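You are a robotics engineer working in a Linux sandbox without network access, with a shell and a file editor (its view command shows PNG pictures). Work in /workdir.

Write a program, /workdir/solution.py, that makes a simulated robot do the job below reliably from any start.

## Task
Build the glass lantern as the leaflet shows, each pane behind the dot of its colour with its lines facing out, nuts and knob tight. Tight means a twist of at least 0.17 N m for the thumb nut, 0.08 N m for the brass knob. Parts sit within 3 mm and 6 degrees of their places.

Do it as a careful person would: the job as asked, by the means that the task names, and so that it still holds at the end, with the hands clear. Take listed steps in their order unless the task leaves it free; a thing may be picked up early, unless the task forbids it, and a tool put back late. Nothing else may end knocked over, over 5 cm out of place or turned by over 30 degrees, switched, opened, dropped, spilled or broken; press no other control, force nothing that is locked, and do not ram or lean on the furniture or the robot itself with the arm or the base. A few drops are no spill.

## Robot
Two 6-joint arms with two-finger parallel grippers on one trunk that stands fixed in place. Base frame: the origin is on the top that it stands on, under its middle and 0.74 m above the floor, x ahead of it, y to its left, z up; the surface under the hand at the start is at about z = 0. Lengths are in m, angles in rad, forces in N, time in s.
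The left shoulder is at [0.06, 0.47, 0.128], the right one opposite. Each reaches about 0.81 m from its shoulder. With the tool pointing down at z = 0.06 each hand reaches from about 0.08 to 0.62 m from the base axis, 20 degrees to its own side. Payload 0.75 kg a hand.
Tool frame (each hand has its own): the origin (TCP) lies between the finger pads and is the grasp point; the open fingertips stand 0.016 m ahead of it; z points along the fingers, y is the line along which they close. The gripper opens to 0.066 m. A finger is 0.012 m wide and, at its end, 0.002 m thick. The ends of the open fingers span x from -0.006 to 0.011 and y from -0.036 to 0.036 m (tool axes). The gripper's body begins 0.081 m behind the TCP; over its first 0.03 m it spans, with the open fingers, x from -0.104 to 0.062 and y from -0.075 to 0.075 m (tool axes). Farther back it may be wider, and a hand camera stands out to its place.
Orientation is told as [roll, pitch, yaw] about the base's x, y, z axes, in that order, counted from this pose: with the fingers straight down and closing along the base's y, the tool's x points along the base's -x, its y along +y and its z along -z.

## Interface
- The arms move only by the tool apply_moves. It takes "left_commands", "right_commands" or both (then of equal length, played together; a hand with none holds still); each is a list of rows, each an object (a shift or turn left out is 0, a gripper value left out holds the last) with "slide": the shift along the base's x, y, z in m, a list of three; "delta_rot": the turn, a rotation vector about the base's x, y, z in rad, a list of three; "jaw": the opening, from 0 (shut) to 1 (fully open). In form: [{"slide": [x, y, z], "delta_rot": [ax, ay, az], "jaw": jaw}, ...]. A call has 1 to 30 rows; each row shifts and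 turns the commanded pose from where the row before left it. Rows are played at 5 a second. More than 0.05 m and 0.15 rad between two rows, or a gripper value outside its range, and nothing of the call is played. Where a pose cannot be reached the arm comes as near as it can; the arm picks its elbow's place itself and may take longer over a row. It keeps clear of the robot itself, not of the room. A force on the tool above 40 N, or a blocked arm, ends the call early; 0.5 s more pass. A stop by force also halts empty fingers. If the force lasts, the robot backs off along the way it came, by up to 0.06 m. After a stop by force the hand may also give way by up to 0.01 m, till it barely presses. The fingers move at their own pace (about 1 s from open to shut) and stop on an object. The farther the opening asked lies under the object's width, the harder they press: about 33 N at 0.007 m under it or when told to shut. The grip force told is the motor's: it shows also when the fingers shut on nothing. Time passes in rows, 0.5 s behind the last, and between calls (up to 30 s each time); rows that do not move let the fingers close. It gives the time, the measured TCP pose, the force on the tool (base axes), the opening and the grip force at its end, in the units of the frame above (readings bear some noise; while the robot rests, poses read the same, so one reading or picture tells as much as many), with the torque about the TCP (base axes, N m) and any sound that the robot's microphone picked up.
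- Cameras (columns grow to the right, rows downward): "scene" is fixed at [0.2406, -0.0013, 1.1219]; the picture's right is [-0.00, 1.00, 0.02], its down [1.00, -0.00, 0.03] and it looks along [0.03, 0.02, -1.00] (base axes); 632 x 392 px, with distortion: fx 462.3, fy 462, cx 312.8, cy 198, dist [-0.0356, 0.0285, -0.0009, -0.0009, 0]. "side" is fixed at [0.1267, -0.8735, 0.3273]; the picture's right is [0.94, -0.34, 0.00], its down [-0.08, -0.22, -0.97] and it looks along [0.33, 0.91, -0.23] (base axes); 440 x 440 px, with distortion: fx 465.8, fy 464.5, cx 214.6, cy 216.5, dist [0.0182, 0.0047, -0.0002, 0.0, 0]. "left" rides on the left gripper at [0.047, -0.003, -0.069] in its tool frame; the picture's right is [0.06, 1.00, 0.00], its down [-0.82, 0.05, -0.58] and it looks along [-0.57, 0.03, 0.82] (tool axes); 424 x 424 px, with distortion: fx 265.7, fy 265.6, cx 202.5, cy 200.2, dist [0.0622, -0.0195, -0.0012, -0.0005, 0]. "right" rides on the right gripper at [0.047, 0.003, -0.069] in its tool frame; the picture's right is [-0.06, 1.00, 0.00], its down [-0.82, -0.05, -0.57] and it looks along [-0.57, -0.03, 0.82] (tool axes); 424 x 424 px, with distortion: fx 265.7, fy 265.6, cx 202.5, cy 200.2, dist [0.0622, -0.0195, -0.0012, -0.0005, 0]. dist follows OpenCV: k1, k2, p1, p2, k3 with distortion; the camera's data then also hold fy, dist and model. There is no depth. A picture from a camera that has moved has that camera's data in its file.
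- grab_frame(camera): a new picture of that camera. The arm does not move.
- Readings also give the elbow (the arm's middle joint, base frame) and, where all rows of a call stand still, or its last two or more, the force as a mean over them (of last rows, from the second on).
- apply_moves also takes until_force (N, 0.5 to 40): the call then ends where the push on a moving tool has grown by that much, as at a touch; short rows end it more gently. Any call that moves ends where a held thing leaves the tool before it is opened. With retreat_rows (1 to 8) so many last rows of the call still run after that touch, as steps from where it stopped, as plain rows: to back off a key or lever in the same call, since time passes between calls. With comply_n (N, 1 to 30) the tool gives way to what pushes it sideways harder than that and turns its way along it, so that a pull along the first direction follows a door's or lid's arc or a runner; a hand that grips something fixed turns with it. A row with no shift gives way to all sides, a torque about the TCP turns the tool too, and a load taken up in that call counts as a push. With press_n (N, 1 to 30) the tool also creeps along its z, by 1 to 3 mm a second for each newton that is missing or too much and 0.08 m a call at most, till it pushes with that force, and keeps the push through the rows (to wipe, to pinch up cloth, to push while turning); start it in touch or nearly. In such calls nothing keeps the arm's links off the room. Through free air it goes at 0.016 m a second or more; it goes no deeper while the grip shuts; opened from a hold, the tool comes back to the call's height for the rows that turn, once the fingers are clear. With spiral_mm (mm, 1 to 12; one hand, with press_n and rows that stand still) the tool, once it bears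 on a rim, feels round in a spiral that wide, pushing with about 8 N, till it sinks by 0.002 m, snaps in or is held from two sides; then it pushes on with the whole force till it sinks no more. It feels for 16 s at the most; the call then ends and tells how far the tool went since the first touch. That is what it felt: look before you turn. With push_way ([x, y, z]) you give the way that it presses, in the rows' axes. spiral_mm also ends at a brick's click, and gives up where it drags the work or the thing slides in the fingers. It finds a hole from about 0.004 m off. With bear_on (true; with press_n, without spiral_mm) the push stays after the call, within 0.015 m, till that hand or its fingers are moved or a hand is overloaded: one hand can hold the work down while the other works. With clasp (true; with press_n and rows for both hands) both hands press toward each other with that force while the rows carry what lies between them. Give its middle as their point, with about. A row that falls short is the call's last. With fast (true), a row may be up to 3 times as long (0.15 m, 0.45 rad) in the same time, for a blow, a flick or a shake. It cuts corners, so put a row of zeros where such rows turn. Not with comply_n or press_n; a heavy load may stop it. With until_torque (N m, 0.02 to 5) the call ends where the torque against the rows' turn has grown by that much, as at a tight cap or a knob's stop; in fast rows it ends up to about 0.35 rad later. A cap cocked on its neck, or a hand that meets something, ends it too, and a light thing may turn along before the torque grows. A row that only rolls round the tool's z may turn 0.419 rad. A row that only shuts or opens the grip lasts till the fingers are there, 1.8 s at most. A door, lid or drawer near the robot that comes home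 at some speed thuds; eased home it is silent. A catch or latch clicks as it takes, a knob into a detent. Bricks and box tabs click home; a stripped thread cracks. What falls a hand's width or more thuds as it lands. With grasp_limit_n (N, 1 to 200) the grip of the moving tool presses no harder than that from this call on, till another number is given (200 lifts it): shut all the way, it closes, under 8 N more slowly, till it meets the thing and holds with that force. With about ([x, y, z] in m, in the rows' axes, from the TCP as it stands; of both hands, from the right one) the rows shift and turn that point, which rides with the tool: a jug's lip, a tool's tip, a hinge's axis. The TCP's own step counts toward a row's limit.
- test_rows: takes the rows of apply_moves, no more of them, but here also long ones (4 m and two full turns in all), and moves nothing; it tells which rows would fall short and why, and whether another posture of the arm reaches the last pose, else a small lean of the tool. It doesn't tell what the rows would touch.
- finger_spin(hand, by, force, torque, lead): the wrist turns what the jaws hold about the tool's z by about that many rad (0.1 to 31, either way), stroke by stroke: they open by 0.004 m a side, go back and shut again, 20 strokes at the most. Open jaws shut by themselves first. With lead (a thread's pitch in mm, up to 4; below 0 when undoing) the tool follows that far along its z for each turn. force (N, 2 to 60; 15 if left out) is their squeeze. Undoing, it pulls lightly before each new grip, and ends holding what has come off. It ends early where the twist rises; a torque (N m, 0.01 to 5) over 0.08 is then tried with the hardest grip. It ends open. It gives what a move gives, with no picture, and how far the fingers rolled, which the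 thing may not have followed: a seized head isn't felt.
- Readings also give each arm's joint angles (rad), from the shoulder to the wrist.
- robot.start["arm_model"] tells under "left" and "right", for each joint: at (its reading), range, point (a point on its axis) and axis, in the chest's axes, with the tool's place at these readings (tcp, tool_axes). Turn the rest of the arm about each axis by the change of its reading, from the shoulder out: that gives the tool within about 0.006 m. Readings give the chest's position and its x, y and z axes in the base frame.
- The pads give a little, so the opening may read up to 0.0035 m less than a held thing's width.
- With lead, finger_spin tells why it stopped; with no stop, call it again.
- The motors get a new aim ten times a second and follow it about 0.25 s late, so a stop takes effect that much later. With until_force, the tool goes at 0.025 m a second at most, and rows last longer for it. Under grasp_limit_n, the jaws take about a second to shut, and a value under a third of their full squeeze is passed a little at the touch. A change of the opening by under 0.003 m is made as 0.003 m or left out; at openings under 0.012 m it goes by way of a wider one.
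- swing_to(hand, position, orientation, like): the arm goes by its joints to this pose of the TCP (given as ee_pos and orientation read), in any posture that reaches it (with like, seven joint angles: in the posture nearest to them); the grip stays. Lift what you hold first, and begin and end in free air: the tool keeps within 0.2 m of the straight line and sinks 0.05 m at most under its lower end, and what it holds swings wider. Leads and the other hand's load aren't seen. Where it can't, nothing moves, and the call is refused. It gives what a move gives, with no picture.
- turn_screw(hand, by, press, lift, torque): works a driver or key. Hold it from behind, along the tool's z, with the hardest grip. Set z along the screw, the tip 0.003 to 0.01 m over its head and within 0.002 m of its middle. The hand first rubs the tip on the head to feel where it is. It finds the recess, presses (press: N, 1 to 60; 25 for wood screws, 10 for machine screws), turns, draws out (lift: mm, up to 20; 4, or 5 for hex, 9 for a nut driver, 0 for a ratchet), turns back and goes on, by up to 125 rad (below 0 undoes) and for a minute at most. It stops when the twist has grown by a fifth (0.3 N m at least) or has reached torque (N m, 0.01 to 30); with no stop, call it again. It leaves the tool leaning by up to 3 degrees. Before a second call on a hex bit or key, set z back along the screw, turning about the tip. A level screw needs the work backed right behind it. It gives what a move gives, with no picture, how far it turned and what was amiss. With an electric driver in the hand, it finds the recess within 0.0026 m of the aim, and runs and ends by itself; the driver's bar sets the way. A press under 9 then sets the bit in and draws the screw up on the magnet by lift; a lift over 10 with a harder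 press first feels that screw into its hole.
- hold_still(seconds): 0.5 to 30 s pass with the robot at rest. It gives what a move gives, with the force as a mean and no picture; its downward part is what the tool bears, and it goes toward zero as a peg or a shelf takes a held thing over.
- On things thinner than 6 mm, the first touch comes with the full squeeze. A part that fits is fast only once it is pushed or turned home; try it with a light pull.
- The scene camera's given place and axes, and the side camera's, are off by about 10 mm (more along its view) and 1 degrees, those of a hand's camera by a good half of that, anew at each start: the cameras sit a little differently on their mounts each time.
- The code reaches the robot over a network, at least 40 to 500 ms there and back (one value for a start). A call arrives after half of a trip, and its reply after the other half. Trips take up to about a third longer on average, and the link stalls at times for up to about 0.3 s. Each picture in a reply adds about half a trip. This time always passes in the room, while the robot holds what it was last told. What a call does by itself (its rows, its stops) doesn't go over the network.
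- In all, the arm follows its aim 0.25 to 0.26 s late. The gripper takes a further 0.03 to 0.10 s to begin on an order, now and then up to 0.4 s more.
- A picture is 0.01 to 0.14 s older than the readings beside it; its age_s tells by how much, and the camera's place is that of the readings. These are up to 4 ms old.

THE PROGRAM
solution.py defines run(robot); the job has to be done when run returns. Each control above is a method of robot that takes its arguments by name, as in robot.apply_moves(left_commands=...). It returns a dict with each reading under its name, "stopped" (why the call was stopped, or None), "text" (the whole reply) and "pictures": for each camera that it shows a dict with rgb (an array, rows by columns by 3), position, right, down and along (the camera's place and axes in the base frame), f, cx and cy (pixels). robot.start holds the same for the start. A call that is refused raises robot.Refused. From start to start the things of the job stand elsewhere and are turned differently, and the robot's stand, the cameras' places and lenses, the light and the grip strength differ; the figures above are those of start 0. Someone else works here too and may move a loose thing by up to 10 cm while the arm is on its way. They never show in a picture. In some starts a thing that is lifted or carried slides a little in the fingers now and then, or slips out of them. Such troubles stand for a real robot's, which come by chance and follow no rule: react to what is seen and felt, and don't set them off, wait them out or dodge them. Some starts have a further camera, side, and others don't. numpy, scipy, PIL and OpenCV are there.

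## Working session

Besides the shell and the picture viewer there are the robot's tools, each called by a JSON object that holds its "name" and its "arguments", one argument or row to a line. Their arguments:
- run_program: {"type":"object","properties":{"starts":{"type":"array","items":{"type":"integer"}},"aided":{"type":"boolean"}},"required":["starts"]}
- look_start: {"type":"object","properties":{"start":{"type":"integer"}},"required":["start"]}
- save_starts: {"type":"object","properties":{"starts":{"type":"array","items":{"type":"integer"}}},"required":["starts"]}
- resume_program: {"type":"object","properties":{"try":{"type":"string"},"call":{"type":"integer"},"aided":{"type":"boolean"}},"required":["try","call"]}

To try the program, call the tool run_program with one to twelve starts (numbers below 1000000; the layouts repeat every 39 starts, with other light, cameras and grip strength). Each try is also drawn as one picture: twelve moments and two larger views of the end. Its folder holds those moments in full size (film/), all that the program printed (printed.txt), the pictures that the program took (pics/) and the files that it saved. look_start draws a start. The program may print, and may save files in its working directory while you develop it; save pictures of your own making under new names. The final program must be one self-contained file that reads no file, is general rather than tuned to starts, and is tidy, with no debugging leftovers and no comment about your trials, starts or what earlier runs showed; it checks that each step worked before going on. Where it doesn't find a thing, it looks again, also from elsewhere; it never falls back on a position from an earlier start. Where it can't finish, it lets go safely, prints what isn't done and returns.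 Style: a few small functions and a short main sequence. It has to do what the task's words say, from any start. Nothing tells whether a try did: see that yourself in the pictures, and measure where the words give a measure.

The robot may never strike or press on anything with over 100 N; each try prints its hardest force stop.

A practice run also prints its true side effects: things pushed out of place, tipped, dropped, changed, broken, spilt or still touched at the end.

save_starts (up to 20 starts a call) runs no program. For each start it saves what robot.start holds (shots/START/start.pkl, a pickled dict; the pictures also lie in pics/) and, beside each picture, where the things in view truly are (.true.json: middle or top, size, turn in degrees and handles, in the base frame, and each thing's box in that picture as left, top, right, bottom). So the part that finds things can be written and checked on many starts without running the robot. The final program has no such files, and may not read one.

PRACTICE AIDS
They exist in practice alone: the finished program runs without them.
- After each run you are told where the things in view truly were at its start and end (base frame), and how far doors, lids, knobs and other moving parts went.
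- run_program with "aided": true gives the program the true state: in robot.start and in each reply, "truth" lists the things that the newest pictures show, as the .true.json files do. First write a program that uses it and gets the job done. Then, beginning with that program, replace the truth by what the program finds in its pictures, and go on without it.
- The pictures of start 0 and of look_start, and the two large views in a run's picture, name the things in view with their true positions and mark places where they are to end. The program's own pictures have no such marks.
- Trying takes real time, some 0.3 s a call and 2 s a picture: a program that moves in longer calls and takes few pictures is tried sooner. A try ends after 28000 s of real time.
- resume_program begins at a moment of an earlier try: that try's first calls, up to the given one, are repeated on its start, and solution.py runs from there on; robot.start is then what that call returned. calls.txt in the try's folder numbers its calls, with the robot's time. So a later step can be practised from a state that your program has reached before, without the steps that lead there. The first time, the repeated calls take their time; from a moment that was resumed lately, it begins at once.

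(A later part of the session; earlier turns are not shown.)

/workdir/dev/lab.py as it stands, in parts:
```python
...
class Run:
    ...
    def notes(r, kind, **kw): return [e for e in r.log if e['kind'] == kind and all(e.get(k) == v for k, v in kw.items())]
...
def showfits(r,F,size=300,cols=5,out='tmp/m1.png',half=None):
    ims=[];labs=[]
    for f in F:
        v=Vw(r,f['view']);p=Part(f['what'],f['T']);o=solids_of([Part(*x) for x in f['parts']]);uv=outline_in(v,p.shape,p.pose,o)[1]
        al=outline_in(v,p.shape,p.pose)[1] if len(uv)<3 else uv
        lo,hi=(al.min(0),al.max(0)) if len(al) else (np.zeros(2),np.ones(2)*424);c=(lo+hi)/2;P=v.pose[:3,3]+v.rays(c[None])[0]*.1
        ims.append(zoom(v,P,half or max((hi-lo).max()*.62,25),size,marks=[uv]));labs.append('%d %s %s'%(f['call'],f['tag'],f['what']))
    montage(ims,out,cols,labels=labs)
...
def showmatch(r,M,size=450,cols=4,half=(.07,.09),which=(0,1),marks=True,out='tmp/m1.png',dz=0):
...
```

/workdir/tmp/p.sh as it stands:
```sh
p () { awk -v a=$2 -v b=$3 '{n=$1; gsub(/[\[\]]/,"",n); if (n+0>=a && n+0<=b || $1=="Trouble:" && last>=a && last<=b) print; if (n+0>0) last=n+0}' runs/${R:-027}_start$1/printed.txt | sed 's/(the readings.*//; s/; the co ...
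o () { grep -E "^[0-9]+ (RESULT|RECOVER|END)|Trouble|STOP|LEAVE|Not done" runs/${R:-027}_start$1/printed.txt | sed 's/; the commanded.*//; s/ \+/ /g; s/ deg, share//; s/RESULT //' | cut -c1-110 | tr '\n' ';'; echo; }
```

```bash
cd /workdir; . tmp/p.sh; export R=034; for s in 7 22 24; do echo "=== $s"; grep -E "^[0-9]+ (RESULT|RECOVER|END|SABOT|SETTLE|STAND|SHIFTED|STOCK)|Trouble|STOP|Not done" runs/034_start$s/printed.txt | sed 's/; the commanded.*//; s/ \+/ /g; s/ deg, share//; s/RESULT //' | cut -c1-110 | tr '\n' ';'; echo; done
```

```text
=== 7
100 STOCK complete 29s ring(568,257,15) cap(417,-336,-1) candle(606,-450,-2) cup(443,36,-2) nut(182,244,14) nu;122 SABOTAGE off centre;134 cup [0.1 0.6 1.9] 0.0 0.51;167 SABOTAGE off centre;175 candle [-1.2 -0.4 -0.1] 0.0 0.89;203 SABOTAGE on rail;212 post 1 [0.2 0.2 4. ] -3.0 0.65;212 SETTLE post 1;231 post 1 [0.1 0.4 3.7] -4.7 0.63;231 SETTLE post 1;246 post 1 [0.1 0.4 4. ] -5.5 0.67;246 SETTLE post 1;Trouble: the post 1 is not in its place;262 RECOVER;275 post 1 [0.1 0.1 4.1] -2.9 0.68;275 SETTLE post 1;290 post 1 [0.1 0.3 4.1] 1.7 0.67;290 SETTLE post 1;304 post 1 [-0.1 -0.4 4. ] 0.8 0.70;304 SETTLE post 1;Trouble: the post 1 is not in its place;315 RECOVER;387 STOCK complete 25s ring(567,257,15) cap(417,-334,0) nut(221,199,13) nut(242,140,13) nut(182,244,13) knob(3;396 post 1 [-0.2 0.1 4.3] -6.0 0.66;396 SETTLE post 1;411 post 1 [-0.2 0.1 4.1] -2.2 0.62;411 SETTLE post 1;426 post 1 [-0.3 -0.3 4.2] 1.0 0.65;426 SETTLE post 1;Trouble: the post 1 is not in its place;437 RECOVER;450 post 1 [0.1 0.5 3.7] -2.0 0.71;450 SETTLE post 1;469 post 1 [0. 0.3 4. ] 0.4 0.67;469 SETTLE post 1;484 post 1 [0.3 0.2 3.1] 0.6 0.57;484 SETTLE post 1;Trouble: the post 1 is not in its place;496 RECOVER;568 STOCK complete 29s ring(567,257,16)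 cap(417,-336,-2) nut(240,139,13) nut(221,199,14) nut(182,244,14) knob(;577 post 1 [-0.1 0.2 4. ] -4.7 0.65;577 SETTLE post 1;592 post 1 [ 0.8 -0.3 2.2] 2.2 0.57;626 post 2 [-0.1 -0.4 -0.5] -0.0 0.86;657 post 3 [ 0.3 0.1 -0.2] 1.1 0.90;687 SABOTAGE on rail;696 post 4 [-1.3 0.1 4.7] -10.1 0.93;696 SETTLE post 4;715 post 4 [-0.3 -0.4 -0.2] 4.2 0.96;746 post 5 [-0. 0.7 -0.2] -0.0 0.97;777 post 6 [ 0.3 0.1 -0.1] 0.3 0.96;988 blue pane [-0. 0. 0.] 1.6 0.79;990 blue pane [ 0. -0. 0.] 1.7 0.76;990 SETTLE blue pane;1007 blue pane [0. 0.3 0.1] 1.2 0.85;1035 top ring [-1.1 0.1 2.6] -1.0 0.71;1037 top ring [-1.1 -0.3 2.7] -1.5 0.86;1037 SETTLE top ring;1052 top ring [-1.4 -0.6 2.4] -1.4 0.80;1063 SABOTAGE lay on roof;Trouble: laid on the roof;1072 RECOVER;1143 STOCK complete 10s cap(416,-336,-1) nut(182,244,14) nut(241,140,14) nut(223,27,135) knob(336,-330,1);1386 thumb nut 1 [ 1.1 -1. -2.3] 0.0 0.96;1386 SABOTAGE tipped hold;Trouble: the nut has tipped in the fingers;1401 RECOVER;Trouble: the nut has tipped in the fingers;1405 RECOVER;1484 STOCK complete 16s cap(417,-336,-2) nut(241,139,14) nut(413,-123,-2) knob(337,-331,0); [1597] STOP apply_moves stopped in row 5 (right hand): the held thing left the tool;Trouble: the nut has slipped from the fingers;1597 RECOVER;Trouble: the lantern is no longer where it was seen;1608 RECOVER;1681 STOCK complete 14s cap(418,-335,0) nut(242,139,15) knob(337,-330,1);1707 thumb nut 2 [-0.9 0.3 0.4] 0.0 0.90;1731 SHIFTED nut [0.242 0.14 ] [0.478 0.421];1731 SABOTAGE lay nut 0.05969744711538304 0.015010256642847067;Trouble: laid but seen standing;1769 RECOVER;1840 STOCK complete 22s cap(417,-335,-1) knob(335,-330,0) nutL(482,422,12);1840 STAND UP nut [0.4824 0.4228 0.0121];1870 SHIFTED nut lying [0.482 0.423] [0.475 0.418];1889 SHIFTED nut [0.475 0.418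] [0.48 0.421];Trouble: the nut is no longer where it was seen;2019 RECOVER;2091 STOCK complete 13s cap(417,-335,0) knob(337,-330,0); [2156] STOP apply_moves stopped in row 20 (right hand): the held thing left the tool;Trouble: the nut has slipped from the fingers;2156 RECOVER;2228 STOCK complete 16s cap(417,-336,-2) knob(336,-331,1) nutL(496,192,13);2228 STAND UP nut [0.4969 0.1929 0.013 ];2251 SHIFTED nut lying [0.497 0.193] [0.465 0.259];2270 SHIFTED nut [0.465 0.259] [0.462 0.259];Trouble: the thumb nut 3 does not take its thread;2403 RECOVER;2483 STOCK complete 16s cap(416,-336,-1) nut(460,258,0) knob(337,-330,0);Trouble: the thumb nut 3 does not get tight;3072 RECOVER;Trouble: the thumb nut 3 does not get tight;3301 RECOVER;3373 STOCK complete 15s cap(419,-335,0) knob(337,-330,0);Trouble: the thumb nut 3 does not get tight;3588 RECOVER;Trouble: the nut is no longer where it was seen;Not done: thumb nut 3, cap, knob;3756 END ;
=== 22
100 STOCK complete 30s ring(522,355,13) cap(176,-202,0) candle(460,-182,0) cup(547,-464,0) nut(394,162,0) nut(;214 STOCK complete 28s ring(522,355,13) cap(176,-202,0) candle(460,-182,0) cup(546,-464,0) nut(184,328,14) nut;Trouble: the cup is no longer where it was seen;220 RECOVER;292 STOCK complete 22s ring(522,355,13) cap(176,-202,0) candle(461,-183,0) cup(576,-418,0) nut(182,276,13) nut;314 SABOTAGE off centre;322 cup [-0.5 1.2 -0.5] 0.0 0.81;346 SABOTAGE off centre;354 candle [-2.5 -0.3 0.4] 0.0 0.85;354 SETTLE candle;368 candle [-2.4 -0.8 0.5] 0.0 0.85;368 SETTLE candle;382 candle [-2.4 -0.3 0.3] 0.0 0.87;415 SABOTAGE on rail;424 post 1 [-0.8 0.3 4.7] 14.3 0.72;424 SETTLE post 1;442 post 1 [ 0.3 -0.2 -0.4] 1.4 0.88;473 post 2 [-0.1 -0.6 -0.2] 1.6 0.78;506 post 3 [0. 0.6 0.1] 0.2 0.84;542 SABOTAGE on rail;551 post 4 [-0.2 0.1 0.2] -1.5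 0.87;607 post 5 [ 0.4 -0.7 -0.4] -0.7 0.86;638 post 6 [-0.1 -0. -0.5] -1.4 0.88;674 blue pane [ 0. 0.1 -0. ] 1.2 0.76;676 blue pane [ 0. 0. -0.4] 1.0 0.85;676 SETTLE blue pane;694 blue pane [-0. 0.1 -0.3] 1.0 0.86;742 top ring [-0.2 -0.1 -0.2] 0.8 0.85;744 top ring [-0.2 -0. -0.3] 0.7 0.85;744 SETTLE top ring;761 top ring [-0.8 0.4 -0.4] 0.9 0.88;772 SABOTAGE lay on roof;Trouble: laid on the roof;781 RECOVER;852 STOCK complete 11s cap(176,-202,0) nut(232,8,132) nut(394,162,0) nut(185,329,14) knob(561,-299,0);1062 thumb nut 1 [ 0.1 -1.1 0.2] 0.0 0.83;1062 SABOTAGE tipped hold;Trouble: the nut has tipped in the fingers;1073 RECOVER;Trouble: the nut has tipped in the fingers;1077 RECOVER;1157 STOCK complete 10s cap(176,-202,0) nut(385,-89,0) nut(184,328,13) knob(562,-299,1);1350 thumb nut 2 [-0.1 -0.1 -1.2] 0.0 0.87;1370 SHIFTED nut [0.185 0.329] [0.318 0.132];1370 SABOTAGE lay nut 0.09388986992111473 0.02168823388202541;Trouble: the nut did not stay where it was set down;1415 RECOVER;1486 STOCK complete 14s cap(175,-202,0) knob(561,-299,0) nutL(312,132,10);1486 STAND UP nut [0.3125 0.1324 0.0102];1507 SHIFTED nut lying [0.312 0.132] [0.349 0.133]; [1549] STOP apply_moves stopped in row 2 (left hand): the force on the tool passed its limit at 40 N (the rea; [1555] STOP apply_moves stopped in row 2 (left hand): the force on the tool passed its limit at 40 N (the rea;Trouble: the fingers do not get round the nut;1556 RECOVER;1627 STOCK complete 15s cap(176,-202,0) knob(561,-299,1) nutL(349,133,10);1627 STAND UP nut [0.3492 0.1336 0.01 ];1651 SHIFTED nut [0.349 0.134] [0.352 0.134];1835 thumb nut 3 [ 0.9 0.8 -0.1] 0.0 0.94;1859 SABOTAGE off centre;1868 cap [-0.3 -0.9 -0.6] 0.0 0.85;1889 SHIFTED knob [ 0.562 -0.3 ] [ 0.478 -0.428];1889 SABOTAGE lay knob 0.06038645574548951 0.01374109387532834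;Trouble: the knob did not stay where it was set down;1909 RECOVER;1981 STOCK complete 8s knobL(462,-417,11);1981 STAND UP knob [ 0.4624 -0.4171 0.0118];2002 SHIFTED knob lying [ 0.462 -0.417] [ 0.464 -0.413];2020 SHIFTED knob [ 0.464 -0.413] [ 0.46 -0.412];2350 knob [-0.2 -0. -0.5] 0.0 0.75;2357 END ;
=== 24
100 STOCK complete 31s ring(606,343,16) cap(389,-110,-1) candle(168,-178,0) cup(448,37,0) nut(177,250,14) nut(;231 STOCK complete 32s ring(606,343,17) cap(390,-110,0) candle(168,-178,0) cup(449,37,0) nut(177,250,14) nut(1;341 SABOTAGE off centre;353 cup [-0.5 0.9 -0.8] 0.0 0.78;389 SABOTAGE off centre;401 candle [-2.2 0.5 0.4] 0.0 0.90;401 SETTLE candle;418 candle [-0.3 -0.1 0.2] 0.0 0.88;446 SABOTAGE on rail;455 post 1 [0.2 0.6 4.1] 16.7 0.93;455 SETTLE post 1;470 post 1 [-0.3 0.4 2.4] 11.4 0.83;470 SETTLE post 1;485 post 1 [ 0.2 0.1 -1.1] -3.4 0.90;520 post 2 [ 0.6 -0.5 -0.1] -0.1 0.87;550 post 3 [-0.1 -0.4 -1.2] -1.0 0.89;577 SABOTAGE on rail;586 post 4 [ 0.1 0.4 -0. ] 1.3 0.93;622 post 5 [-0.1 0.6 0.1] -2.7 0.91;653 post 6 [ 0.2 0.6 -0.2] -1.6 0.92;698 yellow pane [-0. -0.1 0.1] 0.4 0.81;700 yellow pane [-0. -0. 0.1] 0.4 0.86;700 SETTLE yellow pane;713 yellow pane [ 0. -0.7 -0.1] 0.1 0.72;744 top ring [ 0.2 -0.8 -0.1] 0.0 0.87;746 top ring [ 0.2 -0.8 -0.1] -0.0 0.88;746 SETTLE top ring;764 top ring [ 0.4 -0.8 -0.2] -0.0 0.87;775 SABOTAGE lay on roof;Trouble: laid on the roof;784 RECOVER;855 STOCK complete 11s cap(390,-110,0) nut(216,363,15) nut(196,307,14) nut(243,-1,133) knob(518,-347,0);1042 thumb nut 1 [ 1.2 -0. -0.5] 0.0 0.97;1042 SABOTAGE tipped hold;Trouble: the nut has tipped in the fingers;1055 RECOVER;Trouble: the nut has tipped in the fingers;1059 RECOVER;1138 STOCK complete 13s cap(389,-110,0) nut(160,-235,0) nut(196,307,15) knob(518,-347,-1);1293 thumb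 nut 2 [ 0.3 -0.2 -0.5] 0.0 0.90;1314 SHIFTED nut [0.197 0.308] [0.413 0.242];1314 SABOTAGE lay nut 0.06076160583141858 0.023968536760130298;Trouble: the nut did not stay where it was set down;1351 RECOVER;1422 STOCK complete 16s cap(390,-110,0) knob(518,-348,0) nutL(410,248,11);1422 STAND UP nut [0.4105 0.2484 0.012 ];1443 SHIFTED nut lying [0.411 0.248] [0.413 0.244];1462 SHIFTED nut [0.413 0.244] [0.415 0.244];1481 SHIFTED nut [0.415 0.244] [ 0.11 -0.205];Trouble: no free way for the left arm;1481 RECOVER;1553 STOCK complete 10s cap(390,-110,0) nut(110,-205,0) knob(518,-348,0);1751 thumb nut 3 [ 0.6 -0.1 -0.3] 0.0 0.92;1775 SABOTAGE off centre;1782 cap [ 0.4 -1.7 -0.7] 0.0 0.90;1782 SETTLE cap;1797 cap [ 0.5 -1.6 -0.8] 0.0 0.91;Trouble: the knob did not stay where it was set down;1817 RECOVER;1889 STOCK {'knob': -1} 9s;Trouble: no knob was found;1889 RECOVER;1961 STOCK complete 10s knob(485,-421,-4);Trouble: the knob is no longer where it was seen;1974 RECOVER;2046 STOCK complete 8s knobL(469,-422,12);2046 STAND UP knob [ 0.4692 -0.4227 0.0123];Trouble: the knob did not stay where it was set down;2071 RECOVER;2143 STOCK complete 8s knobL(452,-428,11);2143 STAND UP knob [ 0.453 -0.4289 0.0112];Trouble: the knob is no longer where it was seen;2158 RECOVER;2230 STOCK complete 10s knobL(453,-427,10);2230 STAND UP knob [ 0.4531 -0.428 0.0107];Trouble: the knob is no longer as it was seen;2233 RECOVER;2305 STOCK {'knob': -1} 7s;Trouble: no knob was found;2305 RECOVER;2377 STOCK complete 6s knobL(453,-428,11);2377 STAND UP knob [ 0.4532 -0.4282 0.0115];Trouble: the knob is no longer as it was seen;Not done: knob;2386 END ;
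```

```bash
cd /workdir && . tmp/p.sh; export R=034; W=150 p 7 175 232; cat dev/lab.py | head -90; cat dev/surv.py; ls -la runs/034_start7/
```

```text
 175 M leave 0.89/72 L 0.85/502 off -1.2 -0.4 -0.1 0 tilt 0 0 | part -1.2 0.1 -0.5
175 RESULT candle [-1.2 -0.4 -0.1] 0 deg, share 0.89
175 ---- post 1
 175 plan post left cost 0.09 lean 0.00 q5 1.84 -> 0.21 (0.2s)
 175 plan post left cost 0.09 lean 0.00 q5 1.97 -> 0.21 (0.2s)
 175 plan post left cost 0.09 lean 0.00 q5 1.78 -> 0.21 (0.2s)
 175 plan post left cost 0.09 lean 0.00 q5 1.70 -> 0.21 (0.2s)
 175 plan post left cost 0.08 lean 0.00 q5 1.68 -> 0.21 (0.2s)
 175 plan post left cost 0.09 lean 0.00 q5 1.92 -> 0.21 (0.2s)
 178 loose/take post 0.96 n[134] 0.8 -0.9 -0.7 0 0 -1.6
 182 loose/close_in post 0.99 n[134] -0.1 0 0 0 0 -0.2
 185 loose/close_in post 0.99 n[134] 0.2 -0.3 0.1 0 0 0.4
 186 grip post opening 0.0227 off -0.1 0.2 -0.1 
 189 WATCH right d 0.250 dip 0.30 skew -0.25 along 0.81 lean 0.77 (3.1s)
 191 M hover 0.96/155 L 0.93/465 off 0.7 0.5 135.5 -0.9 tilt 0.4 0.6 | part 0.2 0.1 0.8
 194 M line_up 0.92/155 L 0.91/448 off -0.3 0.5 117.0 -0.3 tilt -0.1 0 | part 0 0.1 0
 194 LINED probe [0. 0.] off [-0.26 0.49 5.97] turn -0.3 tilt [-0.1 -0. ] [ 6.8 -19.6 7.1]
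 197 M lower 0.95/156 L 0.92/428 off -0.5 0.3 102.8 -0.4 tilt -0.2 -0.1 | part 0 0 0
 200 M lower 0.95/172 L 0.90/405 off 0.2 0.2 84.2 0.3 tilt -0.4 -0.1 | part 0 -0.1 0.1
 203 M lower 0.96/153 L 0.93/352 off 0.7 0 -0.3 0.5 tilt 0.1 0.1 | part -0.2 1.5 1.9
203 SABOTAGE on rail
 208 M centre 0.93/155 L 0.91/356 off 0.9 0 4.1 18.2 tilt 0.1 -0.1 | part -0.1 0.6 0
 212 M leave 0.65/250 L 0.91/483 off 0.2 0.2 4.0 -3.0 tilt 0 0 | part -0.3 -0.3 -0.6
212 RESULT post 1 [0.2 0.2 4. ] -3.0 deg, share 0.65
212 SETTLE post 1
 216 M close_in 0.64/233 L 0.92/433 off 0.1 0.3 4.3 -3.9 tilt 0 0 | part 0.8 0.1 0.5
 220 M close_in 0.63/218 L 0.92/386 off 0.2 0.4 4.1 -3.1 tilt 0 0 | part 0.3 -0.2 0
 224 M close_in 0.66/217 L 0.93/394 off 0.1 0.3 4.3 -3.4 tilt 0 0 | part 0.4 -0.3 0
 225 grip post opening 0.0222 off 0.5 0 1.6 h 4.3
 231 M leave 0.63/235 L 0.93/452 off 0.1 0.4 3.7 -4.7 tilt 0 0 | part 0.2 0 3.5
231 RESULT post 1 [0.1 0.4 3.7] -4.7 deg, share 0.63
231 SETTLE post 1
import pickle, glob, numpy as np, cv2, sys
import solution as s
from solution import *
from tools import *
np.set_printoptions(precision=4, suppress=True, linewidth=170)
MM = np.array([1e3, 1e3, 1e3, 57.3, 57.3, 57.3])
class Run:
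    def __init__(r, d):
        G = pickle.load(open(glob.glob(f'runs/{d}*/log.pkl')[0] if not d.endswith('.pkl') else d, 'rb')) if 'start' not in d else pickle.load(open(f'runs/{d}/log.pkl','rb'))
        r.log = G['log']; r.start = G['start']; r.replies = {n: (name, kw, q) for n, name, kw, q in G['replies']}
    def picture(r, call):
        p = dict(list(r.replies[call][2]['pictures'].values())[0]); p['rgb'] = cv2.imdecode(p['rgb'], 1); return p
    def notes(r, kind, **kw): return [e for e in r.log if e['kind'] == kind and all(e.get(k) == v for k, v in kw.items())]
def canvas(v, sc=2, gamma=.7):
    return cv2.resize((255 * (v.image[..., ::-1].clip(0,255) / 255.) ** gamma).astype(np.uint8), None, fx=sc, fy=sc, interpolation=cv2.INTER_CUBIC)
def dots(im, uv, sc=2, col=(0, 255, 0), r=.9):
    for p in uv:
        if np.all(np.abs(p) < 2000): cv2.circle(im, tuple(int(x) for x in ((p + .5) * sc - .5) * 16), int(16*r), col, -1, cv2.LINE_AA, 4)
    return im
def overlay(v, shape, T, sc=2, im=None, col=(0,255,0)):
    return dots(canvas(v, sc) if im is None else im, outline_in(v, shape, T)[1], sc, col)
def zoom(v, centre, half, size=400, gamma=.7, marks=()):
    c = v.project(np.array(centre)); k = size / (2 * half)
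    A = np.array([[k, 0, size / 2 - k * c[0]], [0, k, size / 2 - k * c[1]]])
    im = cv2.warpAffine((255 * (v.image[..., ::-1].clip(0,255) / 255.) ** gamma).astype(np.uint8), A, (size, size), flags=cv2.INTER_CUBIC)
    for uv, col in zip(marks, [(0,255,0),(255,0,255),(255,255,0)]):
        for p in uv @ A[:, :2].T + A[:, 2]:
            if np.all(np.abs(p) < 2000): cv2.circle(im, tuple(int(x) for x in p * 16), 18, col, -1, cv2.LINE_AA, 4)
    return im
def Vw(r,e):
    v=View(r.picture(e['call']));v.pose=e['pose'];v.blinds=fingers(inv(e['pose'])@e['tcp'],e['opening']);return v
def showfits(r,F,size=300,cols=5,out='tmp/m1.png',half=None):
    ims=[];labs=[]
    for f in F:
        v=Vw(r,f['view']);p=Part(f['what'],f['T']);o=solids_of([Part(*x) for x in f['parts']]);uv=outline_in(v,p.shape,p.pose,o)[1]
        al=outline_in(v,p.shape,p.pose)[1] if len(uv)<3 else uv
        lo,hi=(al.min(0),al.max(0)) if len(al) else (np.zeros(2),np.ones(2)*424);c=(lo+hi)/2;P=v.pose[:3,3]+v.rays(c[None])[0]*.1
        ims.append(zoom(v,P,half or max((hi-lo).max()*.62,25),size,marks=[uv]));labs.append('%d %s %s'%(f['call'],f['tag'],f['what']))
    montage(ims,out,cols,labels=labs)
def survey_views(r):
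    cal=r.notes('cal')[0]
    class R: start=r.start
    b=Bench(R)
    for a,(o,m,br) in zip(b.arms,cal['cal']): a.offsets,a.mount,a.bracket=o,m,br
    b.base=Part('base',cal['base']); b.parts.append(b.base)
    V={}
    for e in r.notes('view'):
        v=View(r.picture(e['call'])); a=b.arms[e['side']=='right']; v.told=v.pose; v.arm=a; v.raw=e['pose']
        tcp=a.forward(a.joints(v.told@inv(a.bracket))+a.offsets); v.pose=tcp@a.mount; v.blinds=fingers(tcp,e['opening']); v.call=e['call']
        V.setdefault(e['tag'],[]).append(v)
    return b,V
def pair(r,m):
    V=[]
    for e,P,B in zip(m['views'],m['poses'],m['blinds']):
        v=View(r.picture(e['call'])); v.pose=P; v.blinds=[]
        for pl in B: b=copy.copy(FINGER); b.planes=pl; v.blinds.append(b)
        V.append(v)
    return V
def partsof(m,key='after'):
    P=[]
    for k,T,st in m[key]:
        p=Part(k,T); p.seated=st
        if k=='base': p.shape=Shape(rods_outline,*SHAPES['base'].solids)
        P.append(p)
    return P
def showmatch(r,M,size=450,cols=4,half=(.07,.09),which=(0,1),marks=True,out='tmp/m1.png',dz=0):
    ims=[];labs=[]
    for m in M:
        P=partsof(m); part=P[m['index']]; c=carry(m['seat'],(m['entry']+dz)*Z)
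        for i,v in enumerate(pair(r,m)):
            if i not in which: continue
            U=[outline_in(v,p.shape,p.pose,solids_of(q for q in P if q is not p))[1] for p in [part]+[p for p in P if p.seated and p is not part and p.kind in('base','post','ring','cap')]]
            ims.append(zoom(v,c,min(212,half[i]*265/norm(v.pose[:3,3]-c)),size,marks=[U[0],np.vstack(U[1:])] if marks else [])); labs.append('%d %s %s'%(m['call'],m['tag'],m['name']))
    montage(ims,out,cols,labels=labs)
from dev.lab import *
def rebuild(r,e):
    """bench and survey for a logged survey note"""
    cal=[c for c in r.notes('cal') if c['call']<=e['call']][-1]
    class R: start=r.start
    b=Bench(R)
    for a,(o,m,br) in zip(b.arms,cal['cal']): a.offsets,a.mount,a.bracket=o,m,br
    for k,T,c in e['seated']:
        p=b.base if k=='base' else Part(k,T,c)
        p.pose=T; p.seated=True; b.parts.append(p)
    S=Survey([Vw(r,v) for v in e['views']])
    return b,S
def taken(r,kind):
    F=[f for f in r.notes('fit') if f['what']==kind and f['tag'].startswith('standing/close_in')]
    out=[]
    for f in F[::-1]:
        if all(apart(f['T'],T)>.01 for _,T in out): out.append((f['call'],f['T']))
    return out
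total 295672
drwxr-xr-x  4 agent agent      4096 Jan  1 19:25 .
drwxr-xr-x 99 agent agent      4096 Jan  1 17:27 ..
-rw-r--r--  1 agent agent     94815 Jan  1  1970 calls.txt
drwxr-xr-x  2 agent agent      4096 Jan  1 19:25 film
-rw-r--r--  1 agent agent   1513396 Jan  1  1970 film.png
-rw-r--r--  1 agent agent 300853907 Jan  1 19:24 log.pkl
drwxr-xr-x  2 agent agent     69632 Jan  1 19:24 pics
-rw-r--r--  1 agent agent     91445 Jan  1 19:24 printed.txt
-rw-r--r--  1 agent agent    113062 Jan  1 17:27 solution.py
```

```bash
cd /workdir && cat > tmp/a.py <<'EOF'
from dev.lab import *
r=Run('034_start7')
M=[m for m in r.notes('match') if m['call'] in (203,208,212,231,592)]
showmatch(r,M,size=330,cols=5,half=(.03,.035),which=(0,))
import shutil; shutil.copy('tmp/m1.png','tmp/m2.png')
showmatch(r,M,size=330,cols=5,half=(.03,.035),which=(1,))
a,b=cv2.imread('tmp/m2.png'),cv2.imread('tmp/m1.png'); cv2.imwrite('tmp/m1.png',np.vstack([a,b]))
EOF
./py tmp/a.py; . tmp/p.sh; grep -n "^2[01][0-9]\b" runs/034_start7/calls.txt | sed -n 4,12p | cut -c1-200
```

```text
203:203 446.9 s grab_frame
204:204 448.7 s apply_moves
205:205 450.8 s apply_moves
206:206 452.9 s apply_moves
207:207 453.4 s grab_frame
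208:208 454.0 s grab_frame
209:209 455.5 s apply_moves
210:210 457.8 s apply_moves
211:211 458.2 s grab_frame
```

View /workdir/tmp/m1.png

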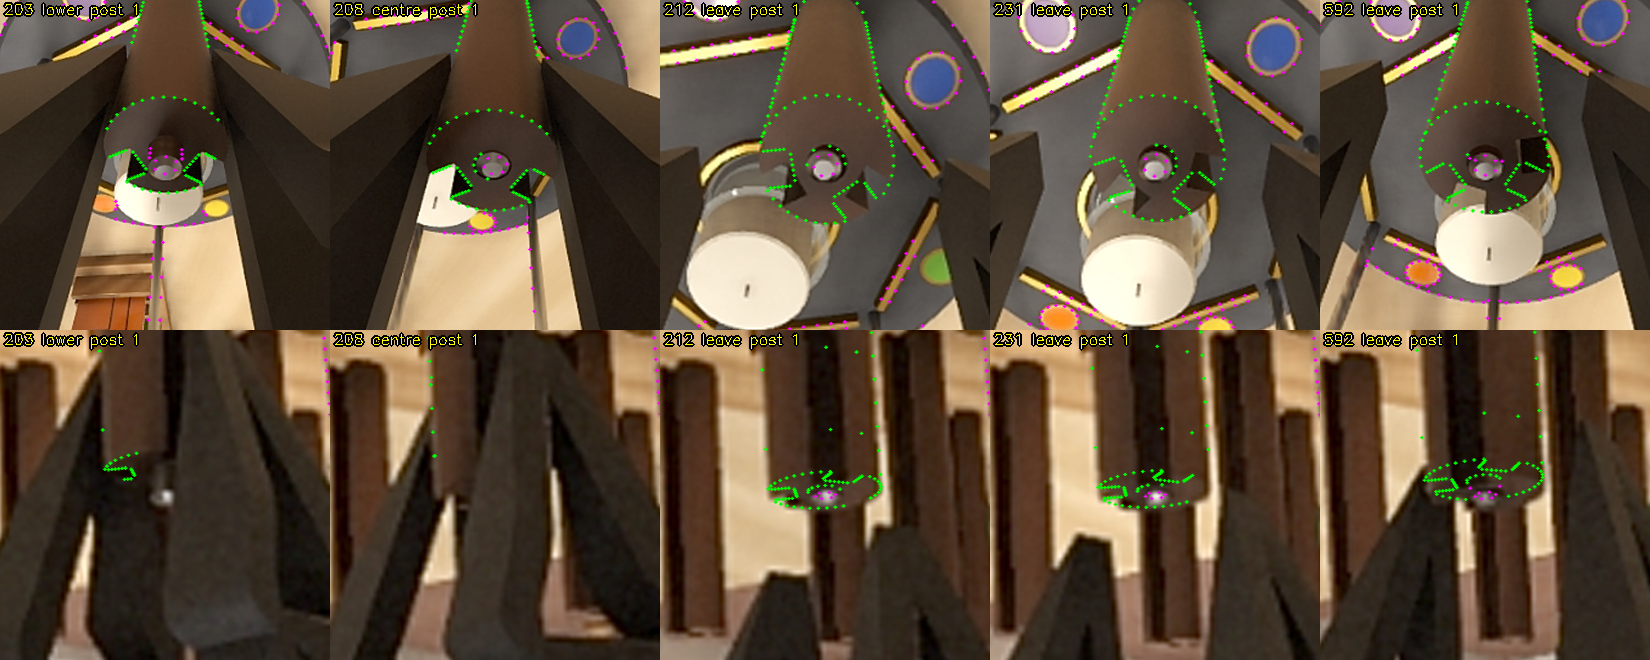

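```bash
cd /workdir && . tmp/p.sh; R=032 o 118 | cut -c1-900; export R=034; echo; W=150 p 22 346 382; echo; W=170 p 22 1507 1556;  echo; W=170 p 24 1772 1797
```

```text
262 cup [ 0.9 -0.2 -0.8] 0.0 0.70; [273] STOP apply_moves stopped in row 7 (right hand): the held thing left the tool;Trouble: stopped in row 7 (right hand): the held thing left the tool;273 RECOVER;373 candle [ 1.1 0.5 -0. ] 0.0 0.88;407 post 1 [-0.1 -0.3 -0.6] 0.7 0.82;441 post 2 [-0. 0.8 4.1] -4.1 0.66;Trouble: the post 2 is not in its place;441 RECOVER;454 post 2 [-0.2 0.7 4.7] 0.2 0.71;Trouble: the post 2 is not in its place;454 RECOVER;530 post 2 [0.1 0.6 1.2] -3.9 0.53;561 post 3 [ 0.7 1.2 -1.4] -0.4 0.82;594 post 4 [ 1.3 -0.4 -0.4] -0.7 0.86;628 post 5 [ 0.5 -0.3 -0.3] -0.3 0.99;663 post 6 [-0.6 -0.3 -0.2] 0.8 0.96;712 red pane [-0. 0.4 0.5] -0.3 0.88;861 orange pane [ 0. -0.4 0.1] 1.2 0.82;909 yellow pane [ 0. -0.4 0. ] 0.3 0.77;951 green pane [-0. -0. -0.6] -0.8 0.76;994 blue pane [ 0. 0.4 -0.1] 0.3 0.84;1062 purple pane [-0. 0.3 -0.1] -1.0 0.89;1090 top ring [ 0.4 -0.5 0.6] 0.

 346 M lower 0.73/40 L 0.84/441 off 1.0 0.5 0.1 0 tilt -0.2 -0.1 | part 0 -0.2 0
346 SABOTAGE off centre
 350 M centre 0.89/41 L 0.82/446 off -2.5 -0.4 -0.1 0 tilt -0.1 0 | part -0.1 -0.3 0.1
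 354 M leave 0.85/71 L 0.85/578 off -2.5 -0.3 0.4 0 tilt 0 0 | part -2.4 -1.1 0.1
354 RESULT candle [-2.5 -0.3 0.4] 0 deg, share 0.85
354 SETTLE candle
 358 M close_in 0.82/60 L 0.86/514 off -2.4 -0.2 -0.1 0 tilt 0 0 | part -2.2 -0.8 0.1
 362 M close_in 0.58/56 L 0.84/459 off -1.2 0.3 0.3 0 tilt 0 0 | part -1.3 0.1 0.1
 363 grip candle opening 0.0384 off 1.2 0.5 1.0 h 0.3
 368 M leave 0.85/71 L 0.86/575 off -2.4 -0.8 0.5 0 tilt 0 0 | part -2.0 -1.7 0.5
368 RESULT candle [-2.4 -0.8 0.5] 0 deg, share 0.85
368 SETTLE candle
 372 M close_in 0.84/60 L 0.86/514 off -2.3 -0.7 0 0 tilt 0 0 | part -1.9 -1.2 0.2
 376 M close_in 0.65/56 L 0.85/448 off -1.0 -0.2 0.3 0 tilt 0 0 | part -1.1 -0.7 0.1
 377 grip candle opening 0.0384 off 0.8 0.4 1.1 h 0.3
 382 M leave 0.87/71 L 0.87/574 off -2.4 -0.3 0.3 0 tilt 0 0 | part -2.0 -0.9 0.4
382 RESULT candle [-2.4 -0.3 0.3] 0 deg, share 0.87
382 ---- post 1
 382 plan post left cost 0.11 lean 0.00 q5 2.18 -> 0.85 (0.2s)
 382 plan post left cost 0.10 lean 0.00 q5 2.08 -> 0.85 (0.2s)
 382 plan post left cost 0.11 lean 0.00 q5 -0.83 -> -2.29 (0.2s)
 382 plan post left cost 0.10 lean 0.00 q5 -0.62 -> -2.29 (0.2s)
 382 plan post left cost 0.11 lean 0.00 q5 2.29 -> 0.85 (0.2s)
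 382 plan post left cost 0.11 lean 0.00 q5 2.17 -> 0.85 (0.2s)

 1507 loose/set_down nut 0.82 n[39] -0.3 0.4 1.4 0 0 1.0
1507 SHIFTED nut lying [0.312 0.132] [0.349 0.133]
 1507 plan nut left cost 0.06 lean -0.99 q5 -0.08 -> 2.39 (0.0s)
 1507 plan nut left cost 0.06 lean -0.00 q5 1.48 -> 1.50 (0.7s)
 1509 loose/take nut 0.57 n[52] 0.3 -0.8 -3.0 0 0 -0.7
 1512 loose/close_in nut 0.60 n[52] 1.6 -1.0 -4.7 0 0 0.8
 1515 loose/close_in nut 0.61 n[52] 1.8 -1.2 -4.6 0 0 0.6
 1522 loose/close_in nut 0.58 n[52] 0.6 0.4 -0.6 0 0 -1.8
 1529 loose/close_in nut 0.57 n[52] -1.0 0.2 1.2 0 0 1.0
 1536 loose/close_in nut 0.60 n[52] 0.4 -0.6 -0.9 0 0 0.3
 1543 loose/close_in nut 0.51 n[52] 0.1 0.4 -0.3 0 0 -0.6
 [1549] STOP apply_moves stopped in row 2 (left hand): the force on the tool passed its limit at 40 N 
 1550 loose/close_in nut 0.64 n[52] 0 -0.2 0.7 0 0 -0.2
 [1555] STOP apply_moves stopped in row 2 (left hand): the force on the tool passed its limit at 40 N 
 1556 loose/close_in nut 0.58 n[52] 0.1 -0.1 0.2 0 0 -0.1
 1556 grip nut opening 0.0465 off 1.7 0 -4.6 
Trouble: the fingers do not get round the nut
1556 RECOVER

 1772 M line_up 0.86/175 L 0.86/308 off 0.6 0.7 10.1 0 tilt 0.5 -0.2 | part 0 0 0
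 1772 LINED probe [0. 0.] off [0.57 0.69 5.26] turn 0 tilt [ 0.5 -0.2] [1.6 4.9 4.6]
 1775 M lower 0.91/174 L 0.86/247 off 0.6 1.2 -0.8 0 tilt 0 0.2 | part -0.1 -0.4 0.1
1775 SABOTAGE off centre
 1778 M centre 0.90/174 L 0.86/250 off 0.3 -1.0 -0.8 0 tilt -0.1 0.1 | part 0 0 0
 1782 M leave 0.90/212 L 0.85/323 off 0.4 -1.7 -0.7 0 tilt 0 0 | part 0.5 -1.0 -1.5
1782 RESULT cap [ 0.4 -1.7 -0.7] 0 deg, share 0.90
1782 SETTLE cap
 1787 M close_in 0.90/209 L 0.79/287 off 0.4 -1.3 -0.8 0 tilt 0 0 | part 1.4 -1.1 -0.2
 1791 M close_in 0.89/198 L 0.82/236 off 0.4 -1.0 -0.9 0 tilt 0 0 | part 0.7 -1.1 -0.5
 1792 grip cap opening 0.0483 off 0.1 -0.2 1.0 h -0.9
 1797 M leave 0.91/211 L 0.87/318 off 0.5 -1.6 -0.8 0 tilt 0 0 | part 1.1 -0.5 -1.6
1797 RESULT cap [ 0.5 -1.6 -0.8] 0 deg, share 0.91
 1797 plan knob right cost 0.00 lean 0.00 q5 -0.00 -> 0.10 (0.1s)
```

```bash
cd /workdir && cat > tmp/a.py <<'EOF'
from dev.lab import *
r=Run('034_start22')
F=[f for f in r.notes('fit') if 1486<=f['call']<=1516 or 1627<=f['call']<=1640 or 1981<=f['call']<=2012]
print([(f['call'],f['tag'],round(f['share'],2),(f['T'][:3,3]*1e3).round(1).tolist()) for f in F])
showfits(r,F,size=230,cols=7)
import shutil; shutil.copy('tmp/m1.png','tmp/m2.png'); del r
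r=Run('034_start24')
F=[f for f in r.notes('fit') if 1797<=f['call']]
print([(f['call'],f['tag'],round(f['share'],2),(f['T'][:3,3]*1e3).round(1).tolist()) for f in F])
showfits(r,F,size=230,cols=7)
a,b=cv2.imread('tmp/m2.png'),cv2.imread('tmp/m1.png'); cv2.imwrite('tmp/m1.png',np.vstack([a,b]))
EOF
./py tmp/a.py
```

```text
[(1490, 'loose/take', np.float64(0.82), [312.1, 131.7, 9.7]), (1492, 'loose/close_in', np.float64(0.81), [312.2, 132.5, 11.7]), (1494, 'loose/close_in', np.float64(0.77), [312.1, 132.4, 11.8]), (1496, 'loose/close_in', np.float64(0.76), [312.3, 132.8, 11.5]), (1500, 'held/set_down', np.float64(0.83), [350.1, 132.3, 62.5]), (1507, 'loose/set_down', np.float64(0.82), [349.1, 133.4, 11.9]), (1509, 'loose/take', np.float64(0.57), [349.4, 132.6, 9.0]), (1512, 'loose/close_in', np.float64(0.6), [351.0, 131.7, 4.2]), (1515, 'loose/close_in', np.float64(0.61), [352.9, 130.4, -0.4]), (1631, 'loose/take', np.float64(0.53), [349.4, 132.8, 7.8]), (1634, 'loose/close_in', np.float64(0.64), [350.8, 131.9, 5.6]), (1637, 'loose/close_in', np.float64(0.58), [350.2, 132.1, 7.1]), (1640, 'loose/close_in', np.float64(0.68), [350.2, 131.7, 6.9]), (1984, 'loose/take', np.float64(0.56), [461.6, -417.0, 13.7]), (1988, 'loose/close_in', np.float64(0.39), [461.8, -417.3, 12.8]), (1991, 'loose/close_in', np.float64(0.41), [462.3, -417.4, 11.7]), (1995, 'held/set_down', np.float64(0.51), [463.9, -412.8, 51.1]), (2002, 'loose/set_down', np.float64(0.57), [463.9, -413.4, 13.1]), (2004, 'loose/take', np.float64(0.67), [464.0, -413.4, 12.6]), (2006, 'loose/close_in', np.float64(0.59), [463.9, -413.4, 13.0]), (2009, 'loose/close_in', np.float64(0.52), [463.9, -413.3, 12.8])]
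[(1800, 'loose/take', np.float64(0.78), [518.7, -347.4, -0.5]), (1803, 'loose/close_in', np.float64(0.76), [518.2, -347.6, 0.3]), (1806, 'loose/close_in', np.float64(0.66), [518.0, -347.6, 0.6]), (1810, 'held/set_down', np.float64(0.83), [488.5, -429.0, 54.9]), (1817, 'loose/set_down', np.float64(0.51), [487.4, -421.1, -1.7]), (1964, 'loose/take', np.float64(0.5), [486.5, -421.6, -8.8]), (1967, 'loose/close_in', np.float64(0.44), [487.7, -421.7, -10.2]), (1974, 'loose/close_in', np.float64(0.33), [487.7, -421.8, -10.4]), (2049, 'loose/take', np.float64(0.45), [469.4, -421.3, 12.3]), (2052, 'loose/close_in', np.float64(0.42), [469.7, -420.9, 12.4]), (2055, 'loose/close_in', np.float64(0.48), [470.6, -421.0, 10.6]), (2058, 'loose/close_in', np.float64(0.48), [470.2, -421.0, 11.1]), (2060, 'loose/close_in', np.float64(0.46), [470.6, -421.2, 10.5]), (2064, 'held/set_down', np.float64(0.43), [466.0, -430.3, 48.7]), (2071, 'loose/set_down', np.float64(0.47), [452.9, -426.7, 10.4]), (2146, 'loose/take', np.float64(0.49), [452.9, -429.2, 12.4]), (2149, 'loose/close_in', np.float64(0.5), [453.4, -429.1, 12.6]), (2152, 'loose/close_in', np.float64(0.39), [453.2, -428.8, 12.7]), (2155, 'loose/close_in', np.float64(0.4), [453.3, -428.5, 13.4]), (2158, 'loose/close_in', np.float64(0.36), [453.4, -428.7, 12.9]), (2233, 'loose/take', np.float64(0.41), [453.5, -428.0, 11.1]), (2380, 'loose/take', np.float64(0.39), [453.2, -427.8, 11.9])]
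```

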